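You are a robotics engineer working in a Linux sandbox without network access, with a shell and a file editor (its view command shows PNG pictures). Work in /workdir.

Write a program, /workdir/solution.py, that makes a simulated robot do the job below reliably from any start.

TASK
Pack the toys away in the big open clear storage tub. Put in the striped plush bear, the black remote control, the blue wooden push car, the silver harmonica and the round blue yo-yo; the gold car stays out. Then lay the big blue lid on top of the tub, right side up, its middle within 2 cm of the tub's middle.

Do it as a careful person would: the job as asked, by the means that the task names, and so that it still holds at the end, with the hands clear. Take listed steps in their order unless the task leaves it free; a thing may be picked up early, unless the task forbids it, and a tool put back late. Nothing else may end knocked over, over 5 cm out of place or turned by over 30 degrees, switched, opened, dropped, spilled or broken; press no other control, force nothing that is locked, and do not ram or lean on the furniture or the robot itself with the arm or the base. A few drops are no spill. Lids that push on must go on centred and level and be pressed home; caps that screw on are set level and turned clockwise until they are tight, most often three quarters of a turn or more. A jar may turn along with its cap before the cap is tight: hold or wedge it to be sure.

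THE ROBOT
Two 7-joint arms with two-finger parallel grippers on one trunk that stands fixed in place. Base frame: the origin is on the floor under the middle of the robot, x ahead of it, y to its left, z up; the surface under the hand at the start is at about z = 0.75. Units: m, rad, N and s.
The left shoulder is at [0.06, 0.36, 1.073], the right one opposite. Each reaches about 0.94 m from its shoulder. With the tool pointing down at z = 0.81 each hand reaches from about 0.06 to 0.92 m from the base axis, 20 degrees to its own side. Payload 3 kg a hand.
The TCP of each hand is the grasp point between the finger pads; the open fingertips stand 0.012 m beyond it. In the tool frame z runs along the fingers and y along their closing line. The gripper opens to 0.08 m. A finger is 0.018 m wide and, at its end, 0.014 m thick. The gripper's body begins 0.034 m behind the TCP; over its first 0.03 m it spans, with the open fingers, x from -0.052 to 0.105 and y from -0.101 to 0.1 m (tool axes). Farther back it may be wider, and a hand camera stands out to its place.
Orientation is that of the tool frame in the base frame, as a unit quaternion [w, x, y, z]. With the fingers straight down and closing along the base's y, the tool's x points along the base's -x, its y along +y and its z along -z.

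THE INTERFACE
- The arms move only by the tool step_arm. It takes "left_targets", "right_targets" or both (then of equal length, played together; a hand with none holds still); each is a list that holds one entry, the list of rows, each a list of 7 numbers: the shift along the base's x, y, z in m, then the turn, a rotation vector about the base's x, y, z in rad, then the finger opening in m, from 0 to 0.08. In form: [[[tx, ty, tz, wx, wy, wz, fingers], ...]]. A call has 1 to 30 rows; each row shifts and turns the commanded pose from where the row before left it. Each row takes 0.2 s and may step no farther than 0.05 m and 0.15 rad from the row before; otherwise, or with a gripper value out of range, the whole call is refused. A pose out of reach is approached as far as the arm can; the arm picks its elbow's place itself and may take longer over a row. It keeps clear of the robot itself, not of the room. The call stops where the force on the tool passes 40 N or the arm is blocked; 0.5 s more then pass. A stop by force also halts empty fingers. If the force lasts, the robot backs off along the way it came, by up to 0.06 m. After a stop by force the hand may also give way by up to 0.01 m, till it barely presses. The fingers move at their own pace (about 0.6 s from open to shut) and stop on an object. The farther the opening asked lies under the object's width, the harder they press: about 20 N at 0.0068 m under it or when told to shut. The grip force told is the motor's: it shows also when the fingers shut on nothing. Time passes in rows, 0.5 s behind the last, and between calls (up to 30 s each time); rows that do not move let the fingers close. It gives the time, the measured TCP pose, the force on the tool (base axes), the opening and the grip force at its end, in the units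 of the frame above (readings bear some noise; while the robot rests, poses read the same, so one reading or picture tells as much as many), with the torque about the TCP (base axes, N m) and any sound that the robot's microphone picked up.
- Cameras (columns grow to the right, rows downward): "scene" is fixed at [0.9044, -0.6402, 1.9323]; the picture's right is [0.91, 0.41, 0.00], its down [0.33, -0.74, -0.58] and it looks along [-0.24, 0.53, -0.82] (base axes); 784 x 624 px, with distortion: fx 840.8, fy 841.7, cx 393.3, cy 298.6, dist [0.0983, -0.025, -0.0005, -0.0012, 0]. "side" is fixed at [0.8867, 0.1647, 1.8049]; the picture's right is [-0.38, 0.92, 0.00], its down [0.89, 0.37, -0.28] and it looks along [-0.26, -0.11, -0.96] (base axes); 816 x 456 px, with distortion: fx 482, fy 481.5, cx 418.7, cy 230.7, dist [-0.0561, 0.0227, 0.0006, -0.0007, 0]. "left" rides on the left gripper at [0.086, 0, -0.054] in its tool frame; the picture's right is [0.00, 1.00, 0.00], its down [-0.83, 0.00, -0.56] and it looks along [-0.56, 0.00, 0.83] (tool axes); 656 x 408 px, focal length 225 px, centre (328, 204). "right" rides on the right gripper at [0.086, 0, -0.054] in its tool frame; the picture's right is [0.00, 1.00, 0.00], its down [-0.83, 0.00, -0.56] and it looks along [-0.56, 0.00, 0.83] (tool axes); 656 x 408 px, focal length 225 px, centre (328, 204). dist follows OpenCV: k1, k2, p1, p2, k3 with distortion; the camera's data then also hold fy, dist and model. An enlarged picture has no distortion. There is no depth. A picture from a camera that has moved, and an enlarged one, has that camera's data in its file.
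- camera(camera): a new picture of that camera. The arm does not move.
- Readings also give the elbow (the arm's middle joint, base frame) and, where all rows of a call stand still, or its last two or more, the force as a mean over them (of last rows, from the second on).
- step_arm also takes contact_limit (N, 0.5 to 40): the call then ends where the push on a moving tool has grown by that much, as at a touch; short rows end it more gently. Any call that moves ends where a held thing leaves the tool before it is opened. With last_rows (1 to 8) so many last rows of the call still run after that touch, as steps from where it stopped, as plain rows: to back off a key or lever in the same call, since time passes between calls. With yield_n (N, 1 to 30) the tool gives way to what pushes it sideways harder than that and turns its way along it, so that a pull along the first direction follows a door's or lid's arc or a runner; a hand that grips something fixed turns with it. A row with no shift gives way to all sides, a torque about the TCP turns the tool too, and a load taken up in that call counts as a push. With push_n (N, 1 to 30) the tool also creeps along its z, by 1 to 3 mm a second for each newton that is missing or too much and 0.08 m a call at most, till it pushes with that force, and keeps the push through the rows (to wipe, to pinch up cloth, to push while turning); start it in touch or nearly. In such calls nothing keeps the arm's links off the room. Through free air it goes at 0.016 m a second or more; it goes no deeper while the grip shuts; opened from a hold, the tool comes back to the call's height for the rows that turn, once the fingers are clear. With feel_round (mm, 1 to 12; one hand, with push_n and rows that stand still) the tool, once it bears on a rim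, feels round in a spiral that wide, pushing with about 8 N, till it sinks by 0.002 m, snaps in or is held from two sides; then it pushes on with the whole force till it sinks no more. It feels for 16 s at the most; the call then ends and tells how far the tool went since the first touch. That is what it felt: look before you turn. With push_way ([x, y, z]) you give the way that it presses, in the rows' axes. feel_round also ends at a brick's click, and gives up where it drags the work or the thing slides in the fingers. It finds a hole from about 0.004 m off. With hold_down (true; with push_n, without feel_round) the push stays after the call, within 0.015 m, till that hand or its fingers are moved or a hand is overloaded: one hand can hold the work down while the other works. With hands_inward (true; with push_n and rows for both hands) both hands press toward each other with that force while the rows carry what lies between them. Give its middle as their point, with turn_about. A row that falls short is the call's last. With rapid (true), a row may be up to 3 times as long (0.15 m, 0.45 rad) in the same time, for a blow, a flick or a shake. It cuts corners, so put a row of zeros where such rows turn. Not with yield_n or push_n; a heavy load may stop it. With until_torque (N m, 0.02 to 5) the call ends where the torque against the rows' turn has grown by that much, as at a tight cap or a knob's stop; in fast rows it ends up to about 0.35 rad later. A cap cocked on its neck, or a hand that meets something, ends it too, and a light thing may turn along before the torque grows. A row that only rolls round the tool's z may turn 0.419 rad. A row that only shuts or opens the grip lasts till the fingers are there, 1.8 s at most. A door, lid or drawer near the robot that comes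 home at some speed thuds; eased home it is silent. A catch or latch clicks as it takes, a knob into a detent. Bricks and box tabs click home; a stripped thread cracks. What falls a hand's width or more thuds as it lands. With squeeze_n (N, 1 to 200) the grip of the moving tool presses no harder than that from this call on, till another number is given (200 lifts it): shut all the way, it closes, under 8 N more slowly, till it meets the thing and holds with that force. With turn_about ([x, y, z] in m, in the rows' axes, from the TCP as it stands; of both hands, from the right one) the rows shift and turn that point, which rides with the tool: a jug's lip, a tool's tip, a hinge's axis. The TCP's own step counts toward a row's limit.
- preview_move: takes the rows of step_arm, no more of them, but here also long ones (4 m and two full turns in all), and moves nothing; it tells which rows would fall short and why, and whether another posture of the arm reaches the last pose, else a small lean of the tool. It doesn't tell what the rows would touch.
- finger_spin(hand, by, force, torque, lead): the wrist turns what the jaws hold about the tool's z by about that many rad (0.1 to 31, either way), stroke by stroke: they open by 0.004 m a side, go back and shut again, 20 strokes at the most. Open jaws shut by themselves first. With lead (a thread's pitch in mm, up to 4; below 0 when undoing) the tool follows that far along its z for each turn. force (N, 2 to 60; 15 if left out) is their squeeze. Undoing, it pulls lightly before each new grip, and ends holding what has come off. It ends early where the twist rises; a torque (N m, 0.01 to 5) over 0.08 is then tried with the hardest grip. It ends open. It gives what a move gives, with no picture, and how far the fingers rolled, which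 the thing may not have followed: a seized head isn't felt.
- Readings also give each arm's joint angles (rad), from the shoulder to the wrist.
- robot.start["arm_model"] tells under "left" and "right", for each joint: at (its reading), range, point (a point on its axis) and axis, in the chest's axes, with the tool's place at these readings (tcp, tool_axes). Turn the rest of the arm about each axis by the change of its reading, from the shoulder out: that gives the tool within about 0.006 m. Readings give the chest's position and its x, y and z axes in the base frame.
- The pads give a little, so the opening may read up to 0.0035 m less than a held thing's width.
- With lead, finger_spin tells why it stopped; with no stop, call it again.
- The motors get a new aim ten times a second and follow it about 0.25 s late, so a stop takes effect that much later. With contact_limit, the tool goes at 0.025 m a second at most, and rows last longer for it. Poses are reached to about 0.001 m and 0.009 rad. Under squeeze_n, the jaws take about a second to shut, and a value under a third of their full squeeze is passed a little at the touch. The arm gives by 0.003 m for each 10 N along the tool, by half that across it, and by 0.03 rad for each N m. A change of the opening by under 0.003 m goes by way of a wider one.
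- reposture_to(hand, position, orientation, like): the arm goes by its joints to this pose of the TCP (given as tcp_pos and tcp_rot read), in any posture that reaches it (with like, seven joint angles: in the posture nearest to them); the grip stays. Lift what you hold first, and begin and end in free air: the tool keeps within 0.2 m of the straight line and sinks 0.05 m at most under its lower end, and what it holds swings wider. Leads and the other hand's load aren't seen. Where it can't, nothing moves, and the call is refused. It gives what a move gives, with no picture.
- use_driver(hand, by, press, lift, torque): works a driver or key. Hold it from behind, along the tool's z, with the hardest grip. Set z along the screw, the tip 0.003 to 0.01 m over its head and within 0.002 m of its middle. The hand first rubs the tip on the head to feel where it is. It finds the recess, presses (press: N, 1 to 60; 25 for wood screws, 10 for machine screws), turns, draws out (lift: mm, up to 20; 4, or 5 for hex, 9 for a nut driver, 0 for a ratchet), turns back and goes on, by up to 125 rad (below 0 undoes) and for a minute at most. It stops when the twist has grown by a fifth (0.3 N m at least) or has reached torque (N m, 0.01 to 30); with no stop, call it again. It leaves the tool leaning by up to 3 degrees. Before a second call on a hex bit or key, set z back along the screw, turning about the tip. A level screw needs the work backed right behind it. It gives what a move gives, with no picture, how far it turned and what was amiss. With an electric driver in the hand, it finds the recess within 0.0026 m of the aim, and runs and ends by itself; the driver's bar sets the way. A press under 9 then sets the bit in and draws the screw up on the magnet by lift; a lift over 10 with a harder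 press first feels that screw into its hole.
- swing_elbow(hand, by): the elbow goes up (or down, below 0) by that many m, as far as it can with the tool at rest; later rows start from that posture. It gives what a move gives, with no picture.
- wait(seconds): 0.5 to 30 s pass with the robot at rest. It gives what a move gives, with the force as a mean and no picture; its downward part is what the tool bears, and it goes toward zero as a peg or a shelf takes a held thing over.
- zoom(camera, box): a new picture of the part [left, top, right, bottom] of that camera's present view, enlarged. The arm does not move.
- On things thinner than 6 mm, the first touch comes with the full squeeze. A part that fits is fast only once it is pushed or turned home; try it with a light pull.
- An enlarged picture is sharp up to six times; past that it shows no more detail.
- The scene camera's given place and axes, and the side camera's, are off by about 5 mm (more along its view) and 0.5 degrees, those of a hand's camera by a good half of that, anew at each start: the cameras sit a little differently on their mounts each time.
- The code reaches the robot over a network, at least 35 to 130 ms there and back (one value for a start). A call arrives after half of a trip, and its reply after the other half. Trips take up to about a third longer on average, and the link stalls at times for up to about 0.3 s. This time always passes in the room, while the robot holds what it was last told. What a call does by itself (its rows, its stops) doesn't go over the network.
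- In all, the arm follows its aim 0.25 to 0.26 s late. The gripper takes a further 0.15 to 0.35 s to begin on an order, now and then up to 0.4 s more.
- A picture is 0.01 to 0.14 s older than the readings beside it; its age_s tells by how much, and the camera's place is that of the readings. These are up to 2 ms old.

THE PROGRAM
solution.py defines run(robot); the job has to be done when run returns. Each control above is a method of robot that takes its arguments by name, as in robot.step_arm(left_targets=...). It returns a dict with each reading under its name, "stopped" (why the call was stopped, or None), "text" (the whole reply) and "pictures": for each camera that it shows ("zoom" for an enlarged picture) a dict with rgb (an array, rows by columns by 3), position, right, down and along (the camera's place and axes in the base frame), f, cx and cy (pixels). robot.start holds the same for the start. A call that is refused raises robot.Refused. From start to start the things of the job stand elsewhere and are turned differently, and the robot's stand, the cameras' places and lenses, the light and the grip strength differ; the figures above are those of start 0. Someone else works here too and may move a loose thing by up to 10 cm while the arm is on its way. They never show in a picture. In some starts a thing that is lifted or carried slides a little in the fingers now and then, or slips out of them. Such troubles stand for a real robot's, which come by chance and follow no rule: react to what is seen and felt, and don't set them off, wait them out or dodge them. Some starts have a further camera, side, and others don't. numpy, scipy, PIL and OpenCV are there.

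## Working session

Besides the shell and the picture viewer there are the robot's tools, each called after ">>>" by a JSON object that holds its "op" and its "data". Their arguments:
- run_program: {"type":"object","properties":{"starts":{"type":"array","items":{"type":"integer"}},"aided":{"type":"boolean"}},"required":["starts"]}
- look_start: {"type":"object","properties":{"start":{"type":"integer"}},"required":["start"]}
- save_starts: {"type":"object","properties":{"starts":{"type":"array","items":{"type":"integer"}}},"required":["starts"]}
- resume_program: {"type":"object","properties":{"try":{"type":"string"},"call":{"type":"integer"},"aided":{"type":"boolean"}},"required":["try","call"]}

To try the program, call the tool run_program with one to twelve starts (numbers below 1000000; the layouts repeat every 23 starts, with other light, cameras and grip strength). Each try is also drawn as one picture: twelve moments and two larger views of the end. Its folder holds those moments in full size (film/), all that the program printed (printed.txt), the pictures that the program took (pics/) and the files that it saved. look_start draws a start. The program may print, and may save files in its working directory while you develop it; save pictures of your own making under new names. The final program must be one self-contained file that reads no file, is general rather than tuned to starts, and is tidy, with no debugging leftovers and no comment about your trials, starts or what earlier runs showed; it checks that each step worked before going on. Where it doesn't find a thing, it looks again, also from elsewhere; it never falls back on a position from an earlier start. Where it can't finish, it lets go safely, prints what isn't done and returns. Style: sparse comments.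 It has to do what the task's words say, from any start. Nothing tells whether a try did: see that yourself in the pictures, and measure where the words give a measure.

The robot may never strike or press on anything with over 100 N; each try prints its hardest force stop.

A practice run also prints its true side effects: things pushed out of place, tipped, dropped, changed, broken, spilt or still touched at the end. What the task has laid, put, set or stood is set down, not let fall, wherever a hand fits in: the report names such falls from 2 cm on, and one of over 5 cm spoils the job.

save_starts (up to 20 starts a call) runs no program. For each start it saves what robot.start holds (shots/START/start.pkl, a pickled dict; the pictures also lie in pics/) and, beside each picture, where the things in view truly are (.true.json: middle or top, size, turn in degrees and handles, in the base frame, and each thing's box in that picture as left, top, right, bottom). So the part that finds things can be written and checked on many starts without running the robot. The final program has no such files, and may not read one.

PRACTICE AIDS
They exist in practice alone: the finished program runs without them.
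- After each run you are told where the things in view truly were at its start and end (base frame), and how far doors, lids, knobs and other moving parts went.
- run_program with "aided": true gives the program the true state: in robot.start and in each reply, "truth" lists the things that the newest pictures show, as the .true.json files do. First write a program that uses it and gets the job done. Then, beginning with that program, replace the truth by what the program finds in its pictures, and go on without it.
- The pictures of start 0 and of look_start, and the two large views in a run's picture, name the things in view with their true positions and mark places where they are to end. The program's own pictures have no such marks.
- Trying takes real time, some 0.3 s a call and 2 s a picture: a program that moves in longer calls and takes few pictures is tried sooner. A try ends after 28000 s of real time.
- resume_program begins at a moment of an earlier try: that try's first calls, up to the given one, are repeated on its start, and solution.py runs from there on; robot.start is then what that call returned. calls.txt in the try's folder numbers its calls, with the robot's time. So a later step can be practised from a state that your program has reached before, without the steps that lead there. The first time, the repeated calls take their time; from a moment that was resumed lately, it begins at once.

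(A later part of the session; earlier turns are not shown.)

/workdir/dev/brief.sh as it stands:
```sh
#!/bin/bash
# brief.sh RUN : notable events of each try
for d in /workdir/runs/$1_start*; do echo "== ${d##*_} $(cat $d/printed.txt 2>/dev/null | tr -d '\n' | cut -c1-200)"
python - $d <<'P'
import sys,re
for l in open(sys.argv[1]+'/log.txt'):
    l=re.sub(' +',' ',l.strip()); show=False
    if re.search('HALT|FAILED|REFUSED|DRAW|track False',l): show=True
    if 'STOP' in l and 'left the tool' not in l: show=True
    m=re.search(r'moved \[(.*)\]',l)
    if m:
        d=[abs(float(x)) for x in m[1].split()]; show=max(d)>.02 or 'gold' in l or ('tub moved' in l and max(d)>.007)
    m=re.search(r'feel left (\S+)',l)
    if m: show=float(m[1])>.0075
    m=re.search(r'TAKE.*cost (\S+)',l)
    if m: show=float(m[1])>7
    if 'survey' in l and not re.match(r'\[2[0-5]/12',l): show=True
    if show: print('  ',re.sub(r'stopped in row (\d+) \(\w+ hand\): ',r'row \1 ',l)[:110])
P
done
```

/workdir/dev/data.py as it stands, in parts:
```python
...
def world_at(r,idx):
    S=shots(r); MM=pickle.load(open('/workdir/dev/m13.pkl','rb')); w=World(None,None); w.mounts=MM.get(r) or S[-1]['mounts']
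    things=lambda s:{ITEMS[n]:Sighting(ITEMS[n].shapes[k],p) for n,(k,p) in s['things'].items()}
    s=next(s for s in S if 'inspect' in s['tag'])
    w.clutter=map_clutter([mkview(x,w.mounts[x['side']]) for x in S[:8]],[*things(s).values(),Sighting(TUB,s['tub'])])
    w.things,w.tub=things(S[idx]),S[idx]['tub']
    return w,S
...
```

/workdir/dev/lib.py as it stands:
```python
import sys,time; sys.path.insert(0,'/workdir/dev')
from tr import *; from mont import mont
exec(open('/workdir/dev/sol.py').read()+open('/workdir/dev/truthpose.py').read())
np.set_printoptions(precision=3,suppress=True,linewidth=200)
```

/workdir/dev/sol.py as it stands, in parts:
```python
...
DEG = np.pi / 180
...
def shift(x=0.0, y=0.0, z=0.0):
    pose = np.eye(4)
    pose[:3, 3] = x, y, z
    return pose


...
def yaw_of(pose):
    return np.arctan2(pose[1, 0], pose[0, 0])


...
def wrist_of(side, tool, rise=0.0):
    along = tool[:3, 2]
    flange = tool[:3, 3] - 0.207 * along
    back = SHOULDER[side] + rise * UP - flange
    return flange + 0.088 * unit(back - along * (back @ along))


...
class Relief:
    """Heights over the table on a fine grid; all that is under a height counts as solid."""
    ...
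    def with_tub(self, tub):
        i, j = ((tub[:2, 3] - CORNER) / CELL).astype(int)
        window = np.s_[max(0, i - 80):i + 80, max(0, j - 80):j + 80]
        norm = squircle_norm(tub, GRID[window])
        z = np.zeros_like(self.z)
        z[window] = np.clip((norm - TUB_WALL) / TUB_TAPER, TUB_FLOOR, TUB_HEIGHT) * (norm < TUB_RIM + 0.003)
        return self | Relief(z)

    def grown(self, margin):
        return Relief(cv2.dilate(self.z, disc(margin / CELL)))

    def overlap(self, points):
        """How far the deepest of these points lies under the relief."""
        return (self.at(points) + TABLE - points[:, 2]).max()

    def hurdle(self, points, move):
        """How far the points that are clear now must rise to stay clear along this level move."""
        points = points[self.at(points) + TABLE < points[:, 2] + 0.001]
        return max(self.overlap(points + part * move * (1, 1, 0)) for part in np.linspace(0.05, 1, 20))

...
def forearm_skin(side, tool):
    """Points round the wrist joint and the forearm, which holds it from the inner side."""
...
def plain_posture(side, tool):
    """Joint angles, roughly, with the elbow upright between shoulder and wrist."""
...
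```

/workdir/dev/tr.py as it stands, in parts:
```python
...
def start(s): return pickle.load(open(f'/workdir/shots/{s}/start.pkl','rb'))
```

>>> {"op": "run_program", "data": {"starts": [105,106,109,112,113,116,107,99], "aided": true}}

```text
start 105: the program ran to its end; ended at 466 s after 195 calls; force stops 0; side effects: none; picture: runs/018_start105/film.png
truly, at the start (base frame, m): striped plush bear middle [0.613, -0.157, 0.78]; clear storage tub middle [0.56, 0.133, 0.804], turned -86.0 degrees; blue wooden push car middle [0.88, 0.145, 0.785], turned -73.0 degrees; black remote control middle [0.773, -0.143, 0.765], turned -43.0 degrees; yo-yo middle [0.856, 0.271, 0.768], turned -63.0 degrees; harmonica middle [0.806, 0.011, 0.76], turned 33.0 degrees; blue tub lid middle [0.39, -0.14, 0.757], turned -90.0 degrees; battery middle [0.61, 0.435, 0.761], turned 3.0 degrees; battery middle [0.61, 0.47, 0.761], turned 0.0 degrees; white battery tray middle [0.61, 0.47, 0.757], turned -90.0 degrees; battery middle [0.61, 0.505, 0.761], turned -3.0 degrees; left car door middle [0.74, -0.347, 0.779], turned to 0.0 degrees (shut 0.0, open 60.0); rear axle middle [0.683, -0.382, 0.765], turned to -0.0 degrees (shut 0.0, open 360.0); gold toy car middle [0.735, -0.381, 0.781], turned -89.0 degrees
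truly, at the end (base frame, m): striped plush bear middle [0.626, 0.133, 0.785]; clear storage tub middle [0.558, 0.132, 0.804], turned -86.0 degrees; blue wooden push car middle [0.499, 0.136, 0.789], turned 89.0 degrees; black remote control middle [0.556, 0.106, 0.769], turned 94.0 degrees; yo-yo middle [0.574, 0.204, 0.779], turned 60.0 degrees; harmonica middle [0.56, 0.092, 0.795], turned -85.0 degrees; blue tub lid middle [0.558, 0.132, 0.857], turned -86.0 degrees; sponge middle [0.6, 0.645, 0.766]; battery middle [0.61, 0.505, 0.761], turned -3.0 degrees; battery middle [0.61, 0.47, 0.761], turned 0.0 degrees; plastic cup middle [0.725, 0.67, 0.8], turned -90.0 degrees; white battery tray middle [0.61, 0.47, 0.757], turned -90.0 degrees; battery middle [0.61, 0.435, 0.761], turned 3.0 degrees; small steel screwdriver middle [0.71, -0.485, 0.754], turned -149.0 degrees; surface spray bottle trigger middle [0.894, 0.67, 0.93], turned to -0.0 degrees (shut 0.0, open 20.0); rear axle middle [0.683, -0.382, 0.765], turned to -0.0 degrees (shut 0.0, open 360.0)
truly, parts that move: left car door turns from 0 (shut) to 60 (open) degrees: 0 at the start, 0 to 0 on the way, 0 at the end; rear axle turns from 0 (shut) to 360 (open) degrees: -0 at the start, -0 to -0 on the way, -0 at the end; orange forward key slides from 0 (shut) to 2 (open) mm: -0 at the start, -0 to -0 on the way, -0 at the end; right car door turns from 0 (shut) to 60 (open) degrees: 0 at the start, 0 to 0 on the way, 0 at the end; black reverse key slides from 0 (shut) to 2 (open) mm: -0 at the start, -0 to -0 on the way, -0 at the end; left front wheel turns from 0 (shut) to 360 (open) degrees: 0 at the start, 0 to 0 on the way, 0 at the end; rear push car wheels turns from 0 (shut) to 360 (open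) degrees: 0 at the start, -4.6 to 10.7 on the way, 10.7 at the end; front push car wheels turns from 0 (shut) to 360 (open) degrees: 0 at the start, -3.9 to 13.7 on the way, 13.7 at the end

start 106: the program ran to its end; ended at 453 s after 202 calls; force stops 0; side effects: none; picture: runs/018_start106/film.png
truly, at the start (base frame, m): striped plush bear middle [0.609, -0.271, 0.78]; clear storage tub middle [0.49, 0.182, 0.804], turned 24.0 degrees; blue wooden push car middle [0.719, 0.067, 0.785], turned 54.0 degrees; black remote control middle [0.686, -0.078, 0.765], turned 46.0 degrees; yo-yo middle [0.825, 0.265, 0.768], turned -167.0 degrees; harmonica middle [0.569, -0.079, 0.76], turned -139.0 degrees; blue tub lid middle [0.37, -0.175, 0.757], turned -90.0 degrees; left car door middle [0.72, -0.382, 0.779], turned to 0.0 degrees (shut 0.0, open 60.0); orange forward key middle [0.675, -0.113, 0.767], slid to -0.0 (shut 0.0, open 0.002); rear axle middle [0.663, -0.416, 0.765], turned to -0.0 degrees (shut 0.0, open 360.0); gold toy car middle [0.715, -0.415, 0.781], turned -89.0 degrees; black reverse key middle [0.695, -0.089, 0.766], slid to -0.0 (shut 0.0, open 0.002); right car door middle [0.721, -0.449, 0.779], turned to 0.0 degrees (shut 0.0, open 60.0); left front wheel middle [0.767, -0.378, 0.765], turned to 0.0 degrees (shut 0.0, open 360.0)
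truly, at the end (base frame, m): striped plush bear middle [0.55, 0.212, 0.786]; clear storage tub middle [0.489, 0.182, 0.804], turned 24.0 degrees; blue wooden push car middle [0.447, 0.15, 0.789], turned -68.0 degrees; black remote control middle [0.496, 0.151, 0.769], turned 111.0 degrees; yo-yo middle [0.469, 0.239, 0.772], turned 30.0 degrees; harmonica middle [0.506, 0.142, 0.795], turned 114.0 degrees; blue tub lid middle [0.489, 0.183, 0.857], turned -67.0 degrees; sponge middle [0.55, 0.645, 0.766]; plastic cup middle [0.675, 0.67, 0.8], turned -90.0 degrees; battery middle [0.56, 0.505, 0.761], turned -3.0 degrees; battery middle [0.56, 0.47, 0.761], turned 0.0 degrees; white battery tray middle [0.56, 0.47, 0.757], turned -90.0 degrees; battery middle [0.56, 0.435, 0.761], turned 3.0 degrees; surface spray bottle trigger middle [0.844, 0.67, 0.93], turned to -0.0 degrees (shut 0.0, open 20.0); small steel screwdriver middle [0.691, -0.52, 0.754], turned -149.0 degrees; right car door middle [0.721, -0.449, 0.779], turned to 0.0 degrees (shut 0.0, open 60.0)
truly, parts that move: left car door turns from 0 (shut) to 60 (open) degrees: 0 at the start, 0 to 0 on the way, 0 at the end; orange forward key slides from 0 (shut) to 2 (open) mm: -0 at the start, -0 to -0 on the way, -0 at the end; rear axle turns from 0 (shut) to 360 (open) degrees: -0 at the start, -0 to -0 on the way, -0 at the end; black reverse key slides from 0 (shut) to 2 (open) mm: -0 at the start, -0 to -0 on the way, -0 at the end; right car door turns from 0 (shut) to 60 (open) degrees: 0 at the start, 0 to 0 on the way, 0 at the end; left front wheel turns from 0 (shut) to 360 (open) degrees: 0 at the start, 0 to 0 on the way, 0 at the end; front push car wheels turns from 0 (shut) to 360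 (open) degrees: 0 at the start, -6.2 to 8.2 on the way, 8.2 at the end; rear push car wheels turns from 0 (shut) to 360 (open) degrees: 0 at the start, -4.5 to 8.3 on the way, 8.3 at the end

start 109: the program ran to its end; ended at 664 s after 314 calls; force stops 0; side effects: toy tub was pushed out of place; picture: runs/018_start109/film.png
truly, at the start (base frame, m): striped plush bear middle [0.604, -0.209, 0.78]; clear storage tub middle [0.49, 0.078, 0.804], turned -90.0 degrees; blue wooden push car middle [0.719, 0.204, 0.785], turned -30.0 degrees; black remote control middle [0.759, -0.182, 0.765], turned -62.0 degrees; yo-yo middle [0.88, 0.12, 0.768], turned -3.0 degrees; harmonica middle [0.881, -0.022, 0.76], turned 166.0 degrees; blue tub lid middle [0.37, -0.242, 0.757], turned -90.0 degrees; battery middle [0.56, 0.285, 0.761], turned 3.0 degrees; battery middle [0.56, 0.32, 0.761], turned 0.0 degrees; rear push car wheels middle [0.686, 0.223, 0.766], turned to 0.0 degrees (shut 0.0, open 360.0); white battery tray middle [0.56, 0.32, 0.757], turned -90.0 degrees; battery middle [0.56, 0.355, 0.761], turned -3.0 degrees; front push car wheels middle [0.752, 0.185, 0.766], turned to 0.0 degrees (shut 0.0, open 360.0); kitchen scale tare button middle [0.729, 0.32, 0.769], slid to -0.0 (shut 0.0, open 0.002); left car door middle [0.72, -0.449, 0.779], turned to 0.0 degrees (shut 0.0, open 60.0)
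truly, at the end (base frame, m): striped plush bear middle [0.359, 0.156, 0.785]; clear storage tub middle [0.382, 0.091, 0.804], turned -69.0 degrees; blue wooden push car middle [0.416, 0.046, 0.789], turned -159.0 degrees; black remote control middle [0.354, 0.074, 0.769], turned 17.0 degrees; yo-yo middle [0.452, 0.119, 0.781], turned 161.0 degrees; harmonica middle [0.351, 0.076, 0.795], turned -159.0 degrees; blue tub lid middle [0.382, 0.091, 0.857], turned -70.0 degrees; sponge middle [0.55, 0.495, 0.766]; plastic cup middle [0.675, 0.52, 0.8], turned -90.0 degrees; rear axle middle [0.663, -0.484, 0.765], turned to -0.0 degrees (shut 0.0, open 360.0); surface spray bottle trigger middle [0.844, 0.52, 0.93], turned to -0.0 degrees (shut 0.0, open 20.0); right car door middle [0.721, -0.516, 0.779], turned to 0.0 degrees (shut 0.0, open 60.0); small steel screwdriver middle [0.691, -0.587, 0.754], turned -149.0 degrees; gold toy car middle [0.715, -0.483, 0.781], turned -89.0 degrees; left car door middle [0.72, -0.449, 0.779], turned to 0.0 degrees (shut 0.0, open 60.0); microfibre cloth middle [0.501, 0.809, 0.743], its own corners [[0.346, 0.968, 0.744], [0.343, 0.665, 0.744], [0.647, 0.657, 0.743], [0.649, 0.959, 0.746]], 100% lying open
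truly, parts that move: rear push car wheels turns from 0 (shut) to 360 (open) degrees: 0 at the start, -79.2 to 3.3 on the way, -79.1 at the end; front push car wheels turns from 0 (shut) to 360 (open) degrees: 0 at the start, -48.9 to 32.2 on the way, -48.7 at the end; kitchen scale tare button slides from 0 (shut) to 2 (open) mm: -0 at the start, -0 to -0 on the way, -0 at the end; left car door turns from 0 (shut) to 60 (open) degrees: 0 at the start, 0 to 0 on the way, 0 at the end; rear axle turns from 0 (shut) to 360 (open) degrees: -0 at the start, -0 to -0 on the way, -0 at the end; orange forward key slides from 0 (shut) to 2 (open) mm: -0 at the start, -0 to -0 on the way, -0 at the end; black reverse key slides from 0 (shut) to 2 (open) mm: -0 at the start, -0 to -0 on the way, -0 at the end; surface spray bottle trigger turns from 0 (shut) to 20 (open) degrees: -0 at the start, -0 to -0 on the way, -0 at the end

start 112: the program ran to its end; ended at 428 s after 179 calls; force stops 0; side effects: none; picture: runs/018_start112/film.png
truly, at the start (base frame, m): striped plush bear middle [0.502, -0.37, 0.78]; clear storage tub middle [0.487, 0.186, 0.804], turned 110.0 degrees; blue wooden push car middle [0.852, 0.381, 0.785], turned -1.0 degrees; black remote control middle [0.713, -0.092, 0.765], turned 3.0 degrees; yo-yo middle [0.875, 0.132, 0.768], turned 96.0 degrees; harmonica middle [0.691, 0.054, 0.76], turned -64.0 degrees; blue tub lid middle [0.37, -0.167, 0.757], turned -90.0 degrees; battery middle [0.56, 0.485, 0.761], turned 3.0 degrees; battery middle [0.56, 0.52, 0.761], turned 0.0 degrees; white battery tray middle [0.56, 0.52, 0.757], turned -90.0 degrees; left car door middle [0.72, -0.374, 0.779], turned to 0.0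 degrees (shut 0.0, open 60.0); rear axle middle [0.663, -0.409, 0.765], turned to -0.0 degrees (shut 0.0, open 360.0); orange forward key middle [0.681, -0.109, 0.767], slid to -0.0 (shut 0.0, open 0.002); battery middle [0.56, 0.555, 0.761], turned -3.0 degrees; gold toy car middle [0.715, -0.408, 0.781], turned -89.0 degrees; right car door middle [0.721, -0.441, 0.779], turned to 0.0 degrees (shut 0.0, open 60.0)
truly, at the end (base frame, m): striped plush bear middle [0.423, 0.166, 0.785]; clear storage tub middle [0.488, 0.186, 0.804], turned 110.0 degrees; blue wooden push car middle [0.539, 0.192, 0.789], turned -67.0 degrees; black remote control middle [0.498, 0.161, 0.769], turned 108.0 degrees; yo-yo middle [0.466, 0.245, 0.772], turned -152.0 degrees; harmonica middle [0.502, 0.143, 0.795], turned -71.0 degrees; blue tub lid middle [0.488, 0.186, 0.857], turned -70.0 degrees; battery middle [0.56, 0.555, 0.761], turned -3.0 degrees; sponge middle [0.55, 0.695, 0.766]; battery middle [0.56, 0.52, 0.761], turned 0.0 degrees; white battery tray middle [0.56, 0.52, 0.757], turned -90.0 degrees; battery middle [0.56, 0.485, 0.761], turned 3.0 degrees; plastic cup middle [0.675, 0.72, 0.8], turned -90.0 degrees; kitchen scale tare button middle [0.729, 0.52, 0.769], slid to -0.0 (shut 0.0, open 0.002); small steel screwdriver middle [0.691, -0.513, 0.754], turned -149.0 degrees; right car door middle [0.721, -0.441, 0.779], turned to 0.0 degrees (shut 0.0, open 60.0)
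truly, parts that move: left car door turns from 0 (shut) to 60 (open) degrees: 0 at the start, 0 to 0 on the way, 0 at the end; rear axle turns from 0 (shut) to 360 (open) degrees: -0 at the start, -0 to -0 on the way, -0 at the end; orange forward key slides from 0 (shut) to 2 (open) mm: -0 at the start, -0 to -0 on the way, -0 at the end; right car door turns from 0 (shut) to 60 (open) degrees: 0 at the start, 0 to 0 on the way, 0 at the end; left front wheel turns from 0 (shut) to 360 (open) degrees: 0 at the start, 0 to 0 on the way, 0 at the end; rear push car wheels turns from 0 (shut) to 360 (open) degrees: 0 at the start, -0.8 to 0.5 on the way, -0.6 at the end; black reverse key slides from 0 (shut) to 2 (open) mm: -0 at the start, -0 to -0 on the way, -0 at the end; clear pencil case lid turns from 0 (shut) to 110 (open) degrees: 134.7 at the start, 134.7 to 134.7 on the way, 134.7 at the end

start 113: the program ran to its end; ended at 461 s after 197 calls; force stops 0; side effects: none; picture: runs/018_start113/film.png
truly, at the start (base frame, m): striped plush bear middle [0.607, -0.201, 0.78]; clear storage tub middle [0.543, 0.144, 0.804], turned 106.0 degrees; blue wooden push car middle [0.769, 0.291, 0.785], turned -79.0 degrees; black remote control middle [0.761, -0.229, 0.765], turned -77.0 degrees; yo-yo middle [0.873, -0.006, 0.768], turned 128.0 degrees; harmonica middle [0.57, -0.076, 0.76], turned 167.0 degrees; blue tub lid middle [0.37, -0.228, 0.757], turned -90.0 degrees; battery middle [0.56, 0.385, 0.761], turned 3.0 degrees; black reverse key middle [0.747, -0.23, 0.766], slid to -0.0 (shut 0.0, open 0.002); orange forward key middle [0.738, -0.201, 0.767], slid to -0.0 (shut 0.0, open 0.002); left car door middle [0.72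, -0.436, 0.779], turned to 0.0 degrees (shut 0.0, open 60.0); front push car wheels middle [0.776, 0.254, 0.766], turned to -0.0 degrees (shut 0.0, open 360.0); battery middle [0.56, 0.42, 0.761], turned 0.0 degrees
truly, at the end (base frame, m): striped plush bear middle [0.524, 0.204, 0.785]; clear storage tub middle [0.545, 0.139, 0.804], turned 106.0 degrees; blue wooden push car middle [0.568, 0.086, 0.789], turned 23.0 degrees; black remote control middle [0.578, 0.143, 0.769], turned -164.0 degrees; yo-yo middle [0.484, 0.123, 0.772], turned 50.0 degrees; harmonica middle [0.58, 0.148, 0.795], turned 16.0 degrees; blue tub lid middle [0.544, 0.139, 0.857], turned -73.0 degrees; sponge middle [0.55, 0.595, 0.766]; plastic cup middle [0.675, 0.62, 0.8], turned -90.0 degrees; battery middle [0.56, 0.455, 0.761], turned -3.0 degrees; battery middle [0.56, 0.42, 0.761], turned 0.0 degrees; rear axle middle [0.663, -0.47, 0.765], turned to -0.0 degrees (shut 0.0, open 360.0); white battery tray middle [0.56, 0.42, 0.757], turned -90.0 degrees; right car door middle [0.721, -0.503, 0.779], turned to 0.0 degrees (shut 0.0, open 60.0); small steel screwdriver middle [0.69, -0.574, 0.754], turned -149.0 degrees; gold toy car middle [0.715, -0.469, 0.781], turned -89.0 degrees
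truly, parts that move: black reverse key slides from 0 (shut) to 2 (open) mm: -0 at the start, -0 to -0 on the way, -0 at the end; orange forward key slides from 0 (shut) to 2 (open) mm: -0 at the start, -0 to -0 on the way, -0 at the end; left car door turns from 0 (shut) to 60 (open) degrees: 0 at the start, 0 to 0 on the way, 0 at the end; front push car wheels turns from 0 (shut) to 360 (open) degrees: -0 at the start, -6.6 to 7.8 on the way, 7.8 at the end; rear axle turns from 0 (shut) to 360 (open) degrees: -0 at the start, -0 to -0 on the way, -0 at the end; rear push car wheels turns from 0 (shut) to 360 (open) degrees: -0 at the start, -13.6 to 5.2 on the way, 5.2 at the end; clear pencil case lid turns from 0 (shut) to 110 (open) degrees: 134.7 at the start, 134.7 to 134.7 on the way, 134.7 at the end; kitchen scale tare button slides from 0 (shut) to 2 (open) mm: -0 at the start, -0 to -0 on the way, -0 at the end

start 116: the program ran to its end; ended at 587 s after 266 calls; force stops 0; side effects: none; picture: runs/018_start116/film.png
truly, at the start (base frame, m): striped plush bear middle [0.607, -0.129, 0.78]; clear storage tub middle [0.524, 0.132, 0.804], turned -168.0 degrees; blue wooden push car middle [0.939, 0.319, 0.785], turned -37.0 degrees; black remote control middle [0.816, -0.159, 0.765], turned -94.0 degrees; yo-yo middle [0.902, 0.171, 0.768], turned -148.0 degrees; harmonica middle [0.723, 0.02, 0.76], turned 86.0 degrees; blue tub lid middle [0.378, -0.19, 0.757], turned -90.0 degrees; battery middle [0.61, 0.385, 0.761], turned 3.0 degrees; battery middle [0.61, 0.42, 0.761], turned 0.0 degrees; left car door middle [0.728, -0.398, 0.779], turned to 0.0 degrees (shut 0.0, open 60.0); white battery tray middle [0.61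, 0.42, 0.757], turned -90.0 degrees; black reverse key middle [0.802, -0.156, 0.766], slid to -0.0 (shut 0.0, open 0.002); battery middle [0.61, 0.455, 0.761], turned -3.0 degrees; orange forward key middle [0.802, -0.125, 0.767], slid to -0.0 (shut 0.0, open 0.002); rear axle middle [0.671, -0.432, 0.765], turned to -0.0 degrees (shut 0.0, open 360.0); gold toy car middle [0.723, -0.431, 0.781], turned -89.0 degrees
truly, at the end (base frame, m): striped plush bear middle [0.592, 0.149, 0.785]; clear storage tub middle [0.525, 0.134, 0.804], turned -168.0 degrees; blue wooden push car middle [0.476, 0.133, 0.789], turned 103.0 degrees; black remote control middle [0.516, 0.159, 0.769], turned -78.0 degrees; yo-yo middle [0.553, 0.072, 0.772], turned -113.0 degrees; harmonica middle [0.513, 0.175, 0.796], turned 102.0 degrees; blue tub lid middle [0.525, 0.133, 0.857], turned -77.0 degrees; sponge middle [0.6, 0.595, 0.766]; plastic cup middle [0.725, 0.62, 0.8], turned -90.0 degrees; battery middle [0.61, 0.455, 0.761], turned -3.0 degrees; battery middle [0.61, 0.42, 0.761], turned 0.0 degrees; white battery tray middle [0.61, 0.42, 0.757], turned -90.0 degrees; small steel screwdriver middle [0.698, -0.535, 0.754], turned -149.0 degrees; rear axle middle [0.671, -0.432, 0.765], turned to -0.0 degrees (shut 0.0, open 360.0); right car door middle [0.729, -0.465, 0.779], turned to 0.0 degrees (shut 0.0, open 60.0); battery middle [0.61, 0.385, 0.761], turned 3.0 degrees
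truly, parts that move: left car door turns from 0 (shut) to 60 (open) degrees: 0 at the start, 0 to 0 on the way, 0 at the end; black reverse key slides from 0 (shut) to 2 (open) mm: -0 at the start, -0 to -0 on the way, -0 at the end; orange forward key slides from 0 (shut) to 2 (open) mm: -0 at the start, -0 to -0 on the way, -0 at the end; rear axle turns from 0 (shut) to 360 (open) degrees: -0 at the start, -0 to -0 on the way, -0 at the end; right car door turns from 0 (shut) to 60 (open) degrees: 0 at the start, 0 to 0 on the way, 0 at the end; left front wheel turns from 0 (shut) to 360 (open) degrees: 0 at the start, 0 to 0 on the way, 0 at the end; kitchen scale tare button slides from 0 (shut) to 2 (open) mm: -0 at the start, -0 to -0 on the way, -0 at the end; surface spray bottle trigger turns from 0 (shut) to 20 (open) degrees: -0 at the start, -0 to -0 on the way, -0 at the end

start 107: the program ran to its end; ended at 438 s after 183 calls; force stops 0; side effects: none; picture: runs/018_start107/film.png
truly, at the start (base frame, m): striped plush bear middle [0.655, 0.007, 0.78]; clear storage tub middle [0.528, 0.23, 0.804], turned -90.0 degrees; blue wooden push car middle [0.922, 0.136, 0.785], turned -122.0 degrees; black remote control middle [0.796, -0.189, 0.765], turned -23.0 degrees; yo-yo middle [0.869, -0.039, 0.768], turned -92.0 degrees; harmonica middle [0.719, 0.172, 0.76], turned 40.0 degrees; blue tub lid middle [0.408, -0.09, 0.757], turned -90.0 degrees; left car door middle [0.758, -0.298, 0.779], turned to 0.0 degrees (shut 0.0, open 60.0); rear axle middle [0.701, -0.332, 0.765], turned to -0.0 degrees (shut 0.0, open 360.0); gold toy car middle [0.753, -0.331, 0.781], turned -89.0 degrees; right car door middle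 [0.759, -0.365, 0.779], turned to 0.0 degrees (shut 0.0, open 60.0); left front wheel middle [0.805, -0.294, 0.765], turned to 0.0 degrees (shut 0.0, open 360.0); small steel screwdriver middle [0.728, -0.435, 0.754], turned -149.0 degrees
truly, at the end (base frame, m): striped plush bear middle [0.587, 0.231, 0.784]; clear storage tub middle [0.525, 0.229, 0.804], turned -90.0 degrees; blue wooden push car middle [0.471, 0.228, 0.789], turned 90.0 degrees; black remote control middle [0.52, 0.265, 0.769], turned -90.0 degrees; yo-yo middle [0.528, 0.165, 0.772], turned 143.0 degrees; harmonica middle [0.518, 0.269, 0.795], turned -87.0 degrees; blue tub lid middle [0.526, 0.229, 0.857], turned -90.0 degrees; battery middle [0.66, 0.555, 0.761], turned -3.0 degrees; sponge middle [0.65, 0.695, 0.766]; battery middle [0.66, 0.52, 0.761], turned 0.0 degrees; white battery tray middle [0.66, 0.52, 0.757], turned -90.0 degrees; battery middle [0.66, 0.485, 0.761], turned 3.0 degrees; plastic cup middle [0.775, 0.72, 0.8], turned -90.0 degrees; small steel screwdriver middle [0.728, -0.435, 0.754], turned -149.0 degrees; kitchen scale tare button middle [0.829, 0.52, 0.769], slid to -0.0 (shut 0.0, open 0.002)
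truly, parts that move: left car door turns from 0 (shut) to 60 (open) degrees: 0 at the start, 0 to 0 on the way, 0 at the end; rear axle turns from 0 (shut) to 360 (open) degrees: -0 at the start, -0 to -0 on the way, -0 at the end; right car door turns from 0 (shut) to 60 (open) degrees: 0 at the start, 0 to 0 on the way, 0 at the end; left front wheel turns from 0 (shut) to 360 (open) degrees: 0 at the start, 0 to 0 on the way, 0 at the end; orange forward key slides from 0 (shut) to 2 (open) mm: -0 at the start, -0 to -0 on the way, -0 at the end; black reverse key slides from 0 (shut) to 2 (open) mm: -0 at the start, -0 to -0 on the way, -0 at the end; front push car wheels turns from 0 (shut) to 360 (open) degrees: 0 at the start, -19.1 to 11.1 on the way, -14.2 at the end; rear push car wheels turns from 0 (shut) to 360 (open) degrees: 0 at the start, -48.5 to 0 on the way, -45.3 at the end

start 99: the program ran to its end; ended at 506 s after 216 calls; force stops 0; side effects: none; picture: runs/018_start99/film.png
truly, at the start (base frame, m): striped plush bear middle [0.641, -0.214, 0.78]; clear storage tub middle [0.57, 0.151, 0.804], turned 86.0 degrees; blue wooden push car middle [0.742, 0.348, 0.785], turned -33.0 degrees; black remote control middle [0.771, -0.181, 0.765], turned -108.0 degrees; yo-yo middle [0.884, 0.127, 0.768], turned 110.0 degrees; harmonica middle [0.884, 0.028, 0.76], turned 141.0 degrees; blue tub lid middle [0.401, -0.14, 0.757], turned -90.0 degrees; battery middle [0.56, 0.435, 0.761], turned 3.0 degrees; rear push car wheels middle [0.71, 0.369, 0.766], turned to 0.0 degrees (shut 0.0, open 360.0); battery middle [0.56, 0.47, 0.761], turned 0.0 degrees; black reverse key middle [0.758, -0.175, 0.766], slid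 to -0.0 (shut 0.0, open 0.002); white battery tray middle [0.56, 0.47, 0.757], turned -90.0 degrees; rear axle middle [0.694, -0.382, 0.765], turned to -0.0 degrees (shut 0.0, open 360.0); orange forward key middle [0.766, -0.145, 0.767], slid to -0.0 (shut 0.0, open 0.002); battery middle [0.56, 0.505, 0.761], turned -3.0 degrees; left car door middle [0.751, -0.347, 0.779], turned to 0.0 degrees (shut 0.0, open 60.0)
truly, at the end (base frame, m): striped plush bear middle [0.574, 0.085, 0.785]; clear storage tub middle [0.57, 0.152, 0.804], turned 86.0 degrees; blue wooden push car middle [0.564, 0.202, 0.789], turned 179.0 degrees; black remote control middle [0.536, 0.157, 0.769], turned -2.0 degrees; yo-yo middle [0.639, 0.143, 0.781], turned 64.0 degrees; harmonica middle [0.527, 0.155, 0.795], turned 175.0 degrees; blue tub lid middle [0.57, 0.152, 0.857], turned -93.0 degrees; sponge middle [0.55, 0.645, 0.766]; plastic cup middle [0.675, 0.67, 0.8], turned -90.0 degrees; battery middle [0.56, 0.505, 0.761], turned -3.0 degrees; battery middle [0.56, 0.47, 0.761], turned 0.0 degrees; white battery tray middle [0.56, 0.47, 0.757], turned -90.0 degrees; battery middle [0.56, 0.435, 0.761], turned 3.0 degrees; kitchen scale tare button middle [0.729, 0.47, 0.769], slid to -0.0 (shut 0.0, open 0.002); small steel screwdriver middle [0.721, -0.485, 0.754], turned -149.0 degrees; rear axle middle [0.694, -0.382, 0.765], turned to -0.0 degrees (shut 0.0, open 360.0)
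truly, parts that move: rear push car wheels turns from 0 (shut) to 360 (open) degrees: 0 at the start, -17 to 0 on the way, -17 at the end; black reverse key slides from 0 (shut) to 2 (open) mm: -0 at the start, -0 to -0 on the way, -0 at the end; rear axle turns from 0 (shut) to 360 (open) degrees: -0 at the start, -0 to -0 on the way, -0 at the end; orange forward key slides from 0 (shut) to 2 (open) mm: -0 at the start, -0 to -0 on the way, -0 at the end; left car door turns from 0 (shut) to 60 (open) degrees: 0 at the start, 0 to 0 on the way, 0 at the end; front push car wheels turns from 0 (shut) to 360 (open) degrees: 0 at the start, -10.7 to 0 on the way, -10.7 at the end; right car door turns from 0 (shut) to 60 (open) degrees: 0 at the start, 0 to 0 on the way, 0 at the end; left front wheel turns from 0 (shut) to 360 (open) degrees: 0 at the start, 0 to 0 on the way, 0 at the end
```

```bash
cd /workdir; dev/brief.sh 018
```

```text
== start105 
   [48/20] HALT the remote control lies otherwise
   [60/23] HALT the remote control lies otherwise
== start106 
   [132/41] HALT row 5 the held thing left the tool; the commanded pose is now the measured o
   [157/47] HALT row 5 the held thing left the tool; the commanded pose is now the measured o
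== start107 
   [77/26] DRAW [-0.132 -0.026 0. ] 0.002
== start109 
   [99/30] HALT the harmonica is not where it was
   [103/32] find FAILED
   [124/42] survey tub e[ 0 -1] y0 lid e[ 0 -1 0] y-0 t0/0 s0.90 yo-y e[0 0 0] y-0 t0/0 s0.84 bear e[-2 -1 4] y-1
   [127/43] HALT the harmonica is not where it was
   [131/45] find FAILED
   [152/55] survey tub e[ 0 -1] y0 lid e[ 0 -1 0] y-0 t0/0 s0.90 yo-y e[0 0 0] y-0 t0/0 s0.84 bear e[-2 -1 3] y0 
   [155/56] HALT the harmonica is not where it was
   [159/58] find FAILED
   [206/84] survey tub e[ 0 -1] y0 lid e[ 0 -1 0] y-0 t0/0 s0.90 yo-y e[0 0 0] y-0 t0/0 s0.84 bear e[-2 -1 4] y0 
   [206/84] TAKE harmonica right cost 14.532 grip (0.034 0.000 2) lean [ 0. -30.]
   [211/85] t 421 harmonica moved [0.02 0.059 0. ] tilt 0
   [217/87] HALT the harmonica is not where it was
   [236/93] DRAW [-0.141 -0.005 0. ] 0.014
   [237/93] t 483 clear storage tub moved [-0.109 0.012 0. ] tilt 0
   [238/93] STOP row 8 the arm was blocked (forearm on something outside); the commanded pose is now the measured
   [238/93] feel left 0.019
   [249/97] track False tub e[108 -12] y-21
   [281/105] t 591 yo-yo moved [ 0.01 0.016 -0.021] tilt 90
   [302/112] track False tub e[0 0] y-1
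== start112 
   [56/20] t 130 black remote control moved [0.032 0.049 0.001] tilt 0
   [57/20] feel left 0.012
   [57/20] HALT the fingers do not get round the remote control
== start113 
   [123/37] DRAW [-0.103 -0.043 0. ] 0.030
== start116 
   [53/21] HALT row 18 the held thing left the tool; the commanded pose is now the measured
   [75/26] HALT the remote control lies otherwise
   [116/35] DRAW [-0.111 -0.029 0. ] 0.002
   [185/52] HALT row 11 the held thing left the tool; the commanded pose is now the measured
   [227/63] HALT row 10 the held thing left the tool; the commanded pose is now the measured
== start99 
   [34/20] survey tub e[0 0] y0 lid e[ 1 -1 0] y0 t0/0 s0.94 bear e[0 0 0] y2 t0/None s0.74 car e[0 0 0] y-1 t0/0
   [114/40] DRAW [-0.145 -0.157 0. ] 0.075
   [159/51] DRAW [-0.065 0.083 0. ] 0.002
   [210/66] track False tub e[ 0 -1] y0
```

```bash
cd /workdir && sed -n '1,2p;28,85p' runs/018_start109/log.txt | sed 's/  */ /g; s/lid e.*harm/... harm/' | grep -v inspect | cut -c1-170; echo; sed -n 10,22p runs/018_start105/log.txt | sed 's/  */ /g' | cut -c1-150
```

```text
[22/12] survey tub e[0 0] y-0 ... harm e[-674 -481 0] y-74 t0/0 s0.55
[25/12] reposture left [-0.478 -0.084 0. 2.142 0. 1.086 -0.477] [-0.452 -0.084 -0.026 2.142 -0.003 1.086 -0.476]
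[81/26] width 0.056
[81/26] stow fall 0.000 cost 0.004
[84/27] track True tub e[0 0] y-0
[94/29] TAKE harmonica right cost 3.528 grip (0.000 0.000 0) lean [34. 1.]
[97/29] reposture right [-0.478 -0.089 0. 2.155 0. 1.073 -0.481] [-0.447 -0.091 -0.03 2.155 -0.003 1.073 -0.478]
[99/30] recheck harm e[-692 -511 0] y89 t0/0 s0.11 drift 0.047
[99/30] HALT the harmonica is not where it was
[103/32] find FAILED
[106/32] reposture left [-0.481 -0.086 0. 2.146 0. 1.084 -0.488] [-0.44 -0.087 -0.042 2.147 -0.003 1.084 -0.485]
[110/33] reposture left [0.667 0.417 0. 1.632 0. 1.546 0.105] [0.642 0.419 0.035 1.63 0.026 1.548 0.091]
[124/42] survey tub e[ 0 -1] y0 ... harm e[-674 -483 0] y-76 t0/0 s0.53
[124/42] TAKE harmonica right cost 4.528 grip (0.000 0.000 0) lean [34. -0.]
[127/43] recheck harm e[-695 -516 0] y88 t0/0 s0.08 drift 0.050
[127/43] HALT the harmonica is not where it was
[131/45] find FAILED
[134/45] reposture left [-0.476 -0.085 0. 2.146 0. 1.087 -0.477] [-0.424 -0.089 -0.052 2.152 -0.007 1.079 -0.473]
[138/46] reposture left [0.671 0.412 0. 1.638 0. 1.544 0.103] [0.648 0.415 0.031 1.634 0.026 1.548 0.093]
[152/55] survey tub e[ 0 -1] y0 ... harm e[-674 -485 0] y-76 t0/0 s0.55
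[152/55] TAKE harmonica right cost 6.849 grip (0.000 0.000 0) lean [29. 8.]
[155/56] recheck harm e[-697 -508 0] y-83 t0/0 s0.08 drift 0.038
[155/56] HALT the harmonica is not where it was
[159/58] find FAILED
[162/58] reposture left [-0.476 -0.087 0. 2.145 0. 1.088 -0.48 ] [-0.459 -0.087 -0.017 2.145 -0.007 1.086 -0.475]
[166/59] reposture left [0.668 0.425 0. 1.626 0. 1.544 0.108] [0.651 0.424 0.026 1.627 0.03 1.545 0.091]
[194/76] reposture left [-0.336 -0.06 0. 2.149 0. 1.407 -0.089] [-0.246 -0.061 -0.094 2.15 -0.031 1.407 -0.066]
[206/84] survey tub e[ 0 -1] y0 ... harm e[ 4 -1 0] y-0 t0/0 s0.62
[206/84] TAKE harmonica right cost 14.532 grip (0.034 0.000 2) lean [ 0. -30.]
[210/85] recheck harm e[-1 -2 0] y-2 t0/0 s0.88 drift 0.006
[211/85] t 421 harmonica moved [0.02 0.059 0. ] tilt 0
[213/86] recheck harm e[ 3 -2 0] y-0 t0/0 s0.75 drift 0.067
[217/87] recheck harm e[-147 -79 0] y47 t0/0 s0.37 drift 0.143
[217/87] HALT the harmonica is not where it was
[222/89] find harm e[ 0 -2 0] y1 t0/0 s0.74
[227/90] reposture left [0.667 0.431 0. 1.611 0. 1.557 0.105] [0.641 0.433 0.035 1.607 0.031 1.56 0.089]
[229/91] TAKE harmonica left cost 5.997 grip (0.034 0.000 2) lean [ -9. -28.]
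[232/92] recheck harm e[ 1 -1 0] y-0 t0/0 s0.92 drift 0.002
[235/93] recheck harm e[ 2 -1 0] y-0 t0/0 s0.89 drift 0.002
[236/93] width 0.028
[236/93] DRAW [-0.141 -0.005 0. ] 0.014
[237/93] t 483 clear storage tub moved [-0.109 0.012 0. ] tilt 0
[238/93] STOP stopped in row 8 (left hand): the arm was blocked (forearm on something outside); the commanded pose is now the measured one
[238/93] feel left 0.019
[239/93] t 486 harmonica moved [-0.001 0. -0.016] tilt 0
[245/95] find harm e[ 1 -1 0] y-0 t0/0 s0.87
[249/97] track False tub e[108 -12] y-21
[249/97] TAKE harmonica left cost 0.000 grip (0.000 0.000 0) lean [ 0. -0.]
[252/98] recheck harm e[0 1 0] y-1 t0/0 s0.71 drift 0.003
[255/99] recheck harm e[-2 0 0] y0 t0/0 s0.74 drift 0.003
[256/99] width 0.028
[256/99] stow fall 0.001 cost 0.014
[258/100] track True tub e[0 0] y-0
[265/100] reposture left [ 0.779 -0.331 0. 2.623 0. 0.848 -2. ] [ 0.775 -0.332 0.005 2.625 0.003 0.848 -2.005]

[45/19] inspect tub e[1 0] y0 bear e[ 1 0 -1] y0 t3/None s0.57
[45/19] TAKE remote control right cost 0.000 grip (0.024 0.000 0.000) lean [ 0. -0.]
[48/20] recheck cont e[-4 1 0] y-179 t0/0 s0.49 drift 0.124
[48/20] HALT the remote control lies otherwise
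[51/20] reposture left [-0.483 -0.09 0. 2.153 0. 1.083 -0.485] [-0.447 -0.091 -0.035 2.154 -0.003 1.082 -0.482]
[55/21] reposture left [0.509 0.531 0. 1.458 0. 1.606 0.099] [0.494 0.532 0.023 1.456 0.03 1.609 0.087]
[57/22] inspect tub e[1 0] y0 bear e[ 1 0 -2] y0 t5/None s0.57
[57/22] TAKE remote control right cost 0.000 grip (0.024 0.000 0.000) lean [ 0. -0.]
[60/23] recheck cont e[ 3 -2 0] y-1 t0/0 s0.83 drift 0.126
[60/23] HALT the remote control lies otherwise
[63/23] reposture left [-0.481 -0.088 0. 2.148 0. 1.086 -0.483] [-0.433 -0.087 -0.045 2.149 -0.005 1.086 -0.48 ]
[67/24] reposture left [0.508 0.533 0. 1.451 0. 1.611 0.101] [0.496 0.532 0.017 1.452 0.035 1.613 0.084]
[69/25] inspect tub e[1 0] y0 bear e[ 1 0 -2] y0 t5/None s0.57
```

View /workdir/runs/018_start109/film.png

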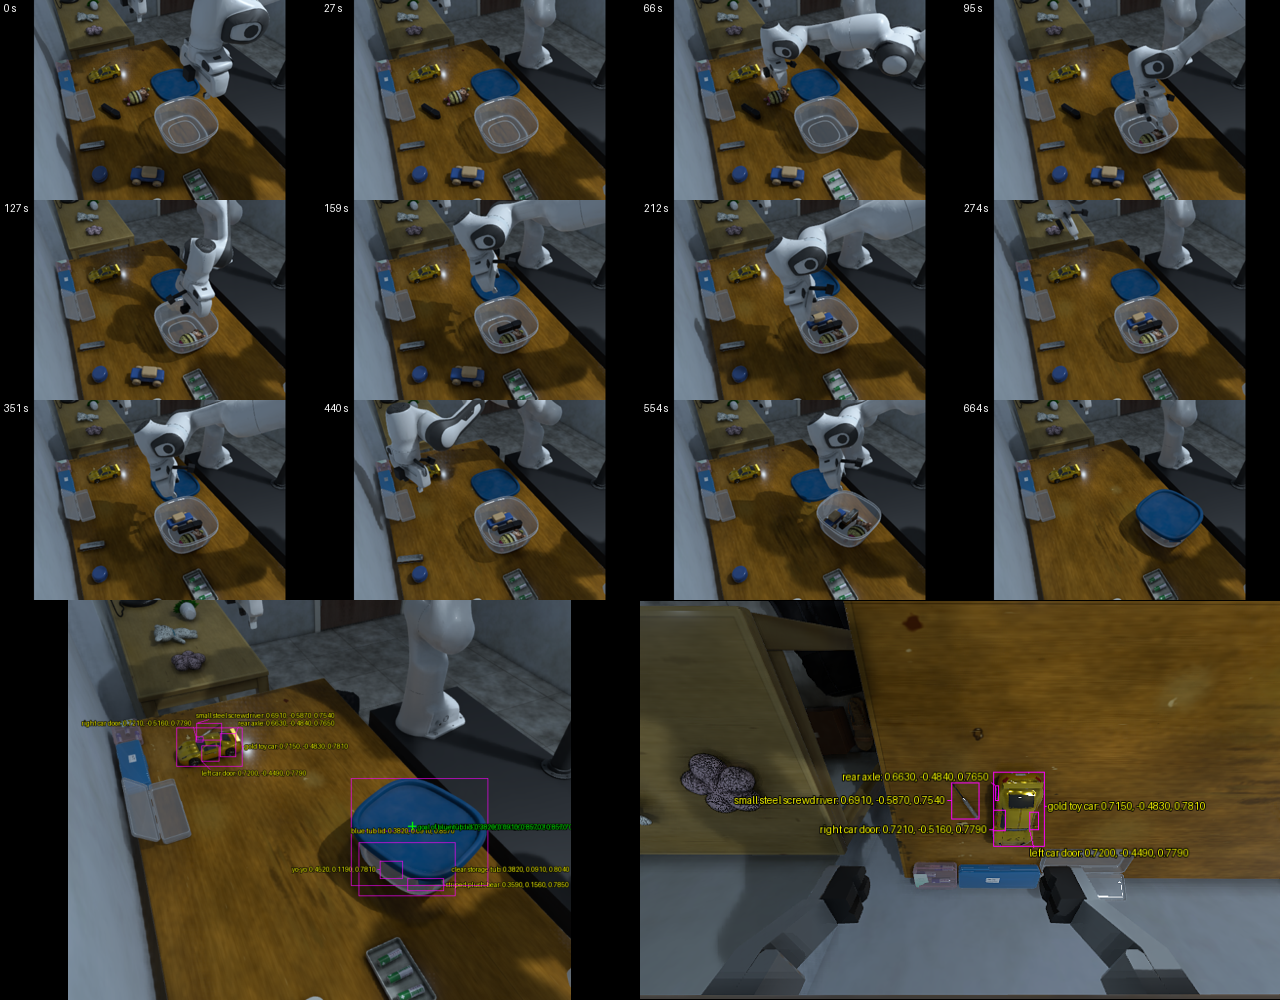

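```bash
cd /workdir && python - <<'E'
import sys; sys.path.insert(0,'/workdir/dev')
from data import *
w,S=world_at('018_start109',92); L=S[92]['last']
tool=shift(*L['left_tcp_pos']); tool[:3,:3]=Rotation.from_quat(np.roll(L['left_tcp_rot'],-1)).as_matrix()
print(tool[:3], L['left_joint angles'], L['left_elbow'], plain_posture('left',tool), w.tub[:2,3], yaw_of(w.tub)/DEG)
o=Relief().with_tub(w.tub); mv=np.array([-.141,-.005,0])
fa=forearm_skin('left',tool); print(wrist_of('left',tool,.2))
print([round(1000*o.overlap(fa+k*mv)) for k in np.linspace(0,1,11)])
print([round(1000*o.overlap(forearm_skin('left',shift(*k*mv)@tool))) for k in np.linspace(0,1,11)])
print([round(1000*o.grown(.012).overlap(fa+k*mv)) for k in np.linspace(0,1,11)])
print(o.grown(.012).hurdle(fa,mv), o.hurdle(fa,mv))
st=start(0); M=st['arm_model']['left']; print({k:(v if k!='joints' else None) for k,v in M.items()} if isinstance(M,dict) else M)
E
ls runs/018_start109/film; sed -n 236,240p runs/018_start109/calls.txt
```

```text
[[ 0.816 -0.33   0.474  0.871]
 [-0.288 -0.944 -0.161  0.047]
 [ 0.501 -0.005 -0.866  0.768]] [0.216, 1.41, 0.312, 0.766, -0.52, 0.489, -2.892] [0.3701, 0.2673, 1.0441] [ 0.371  1.378  0.     0.794  0.     0.445 -3.11 ] [0.49  0.077] -0.09089986226498696
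[0.703 0.111 0.903]
[-30, -15, -5, 2, 6, 7, 6, 4, 4, -3, -12]
[-30, -15, -5, 9, 11, 10, 6, 5, -1, 0, -5]
[-19, -5, 3, 7, 9, 9, 7, 6, 4, 4, -4]
0.008579339577294953 0.008579339577294953
{'at': [0.12078, -0.18466, 0.09913, 2.11604, 0.01955, 1.20951, 0.21118], 'range': [[-2.86234, 2.86234], [-1.72788, 1.72788], [-2.86234, 2.86234], [0.10472, 3.03687], [-2.86234, 2.86234], [-0.57596, 3.12414], [-3.64774, 2.07694]], 'point': [[0.06, 0.36, 0.0], [0.06, 0.36, 0.0], [0.0024, 0.367, 0.3106], [0.0815, 0.3492, 0.3257], [0.4609, 0.2661, 0.2671], [0.4609, 0.2661, 0.2671], [0.5469, 0.2477, 0.1601]], 'axis': [[0.0, 0.0, -1.0], [0.1204, 0.9927, 0.0], [0.1823, -0.0221, -0.983], [0.2165, 0.9761, 0.0182], [-0.9146, 0.1962, 0.3535], [0.2098, 0.9778, -0.0001], [0.0001, 0.0, 1.0]], 'slides': [False, False, False, False, False, False, False], 'tcp': [0.5469, 0.2477, 0.0601], 'tool_axes': [[-1.0, 0.0002, 0.0001], [0.0002, 1.0, 0.0], [-0.0001, 0.0, -1.0]]}
00_0s.png
01_27s.png
02_66s.png
03_95s.png
04_127s.png
05_159s.png
06_212s.png
07_274s.png
08_351s.png
09_440s.png
10_554s.png
11_664s.png
236 478.4 s step_arm
237 482.7 s step_arm
238 484.7 s step_arm
239 485.7 s step_arm
240 488.9 s step_arm
```

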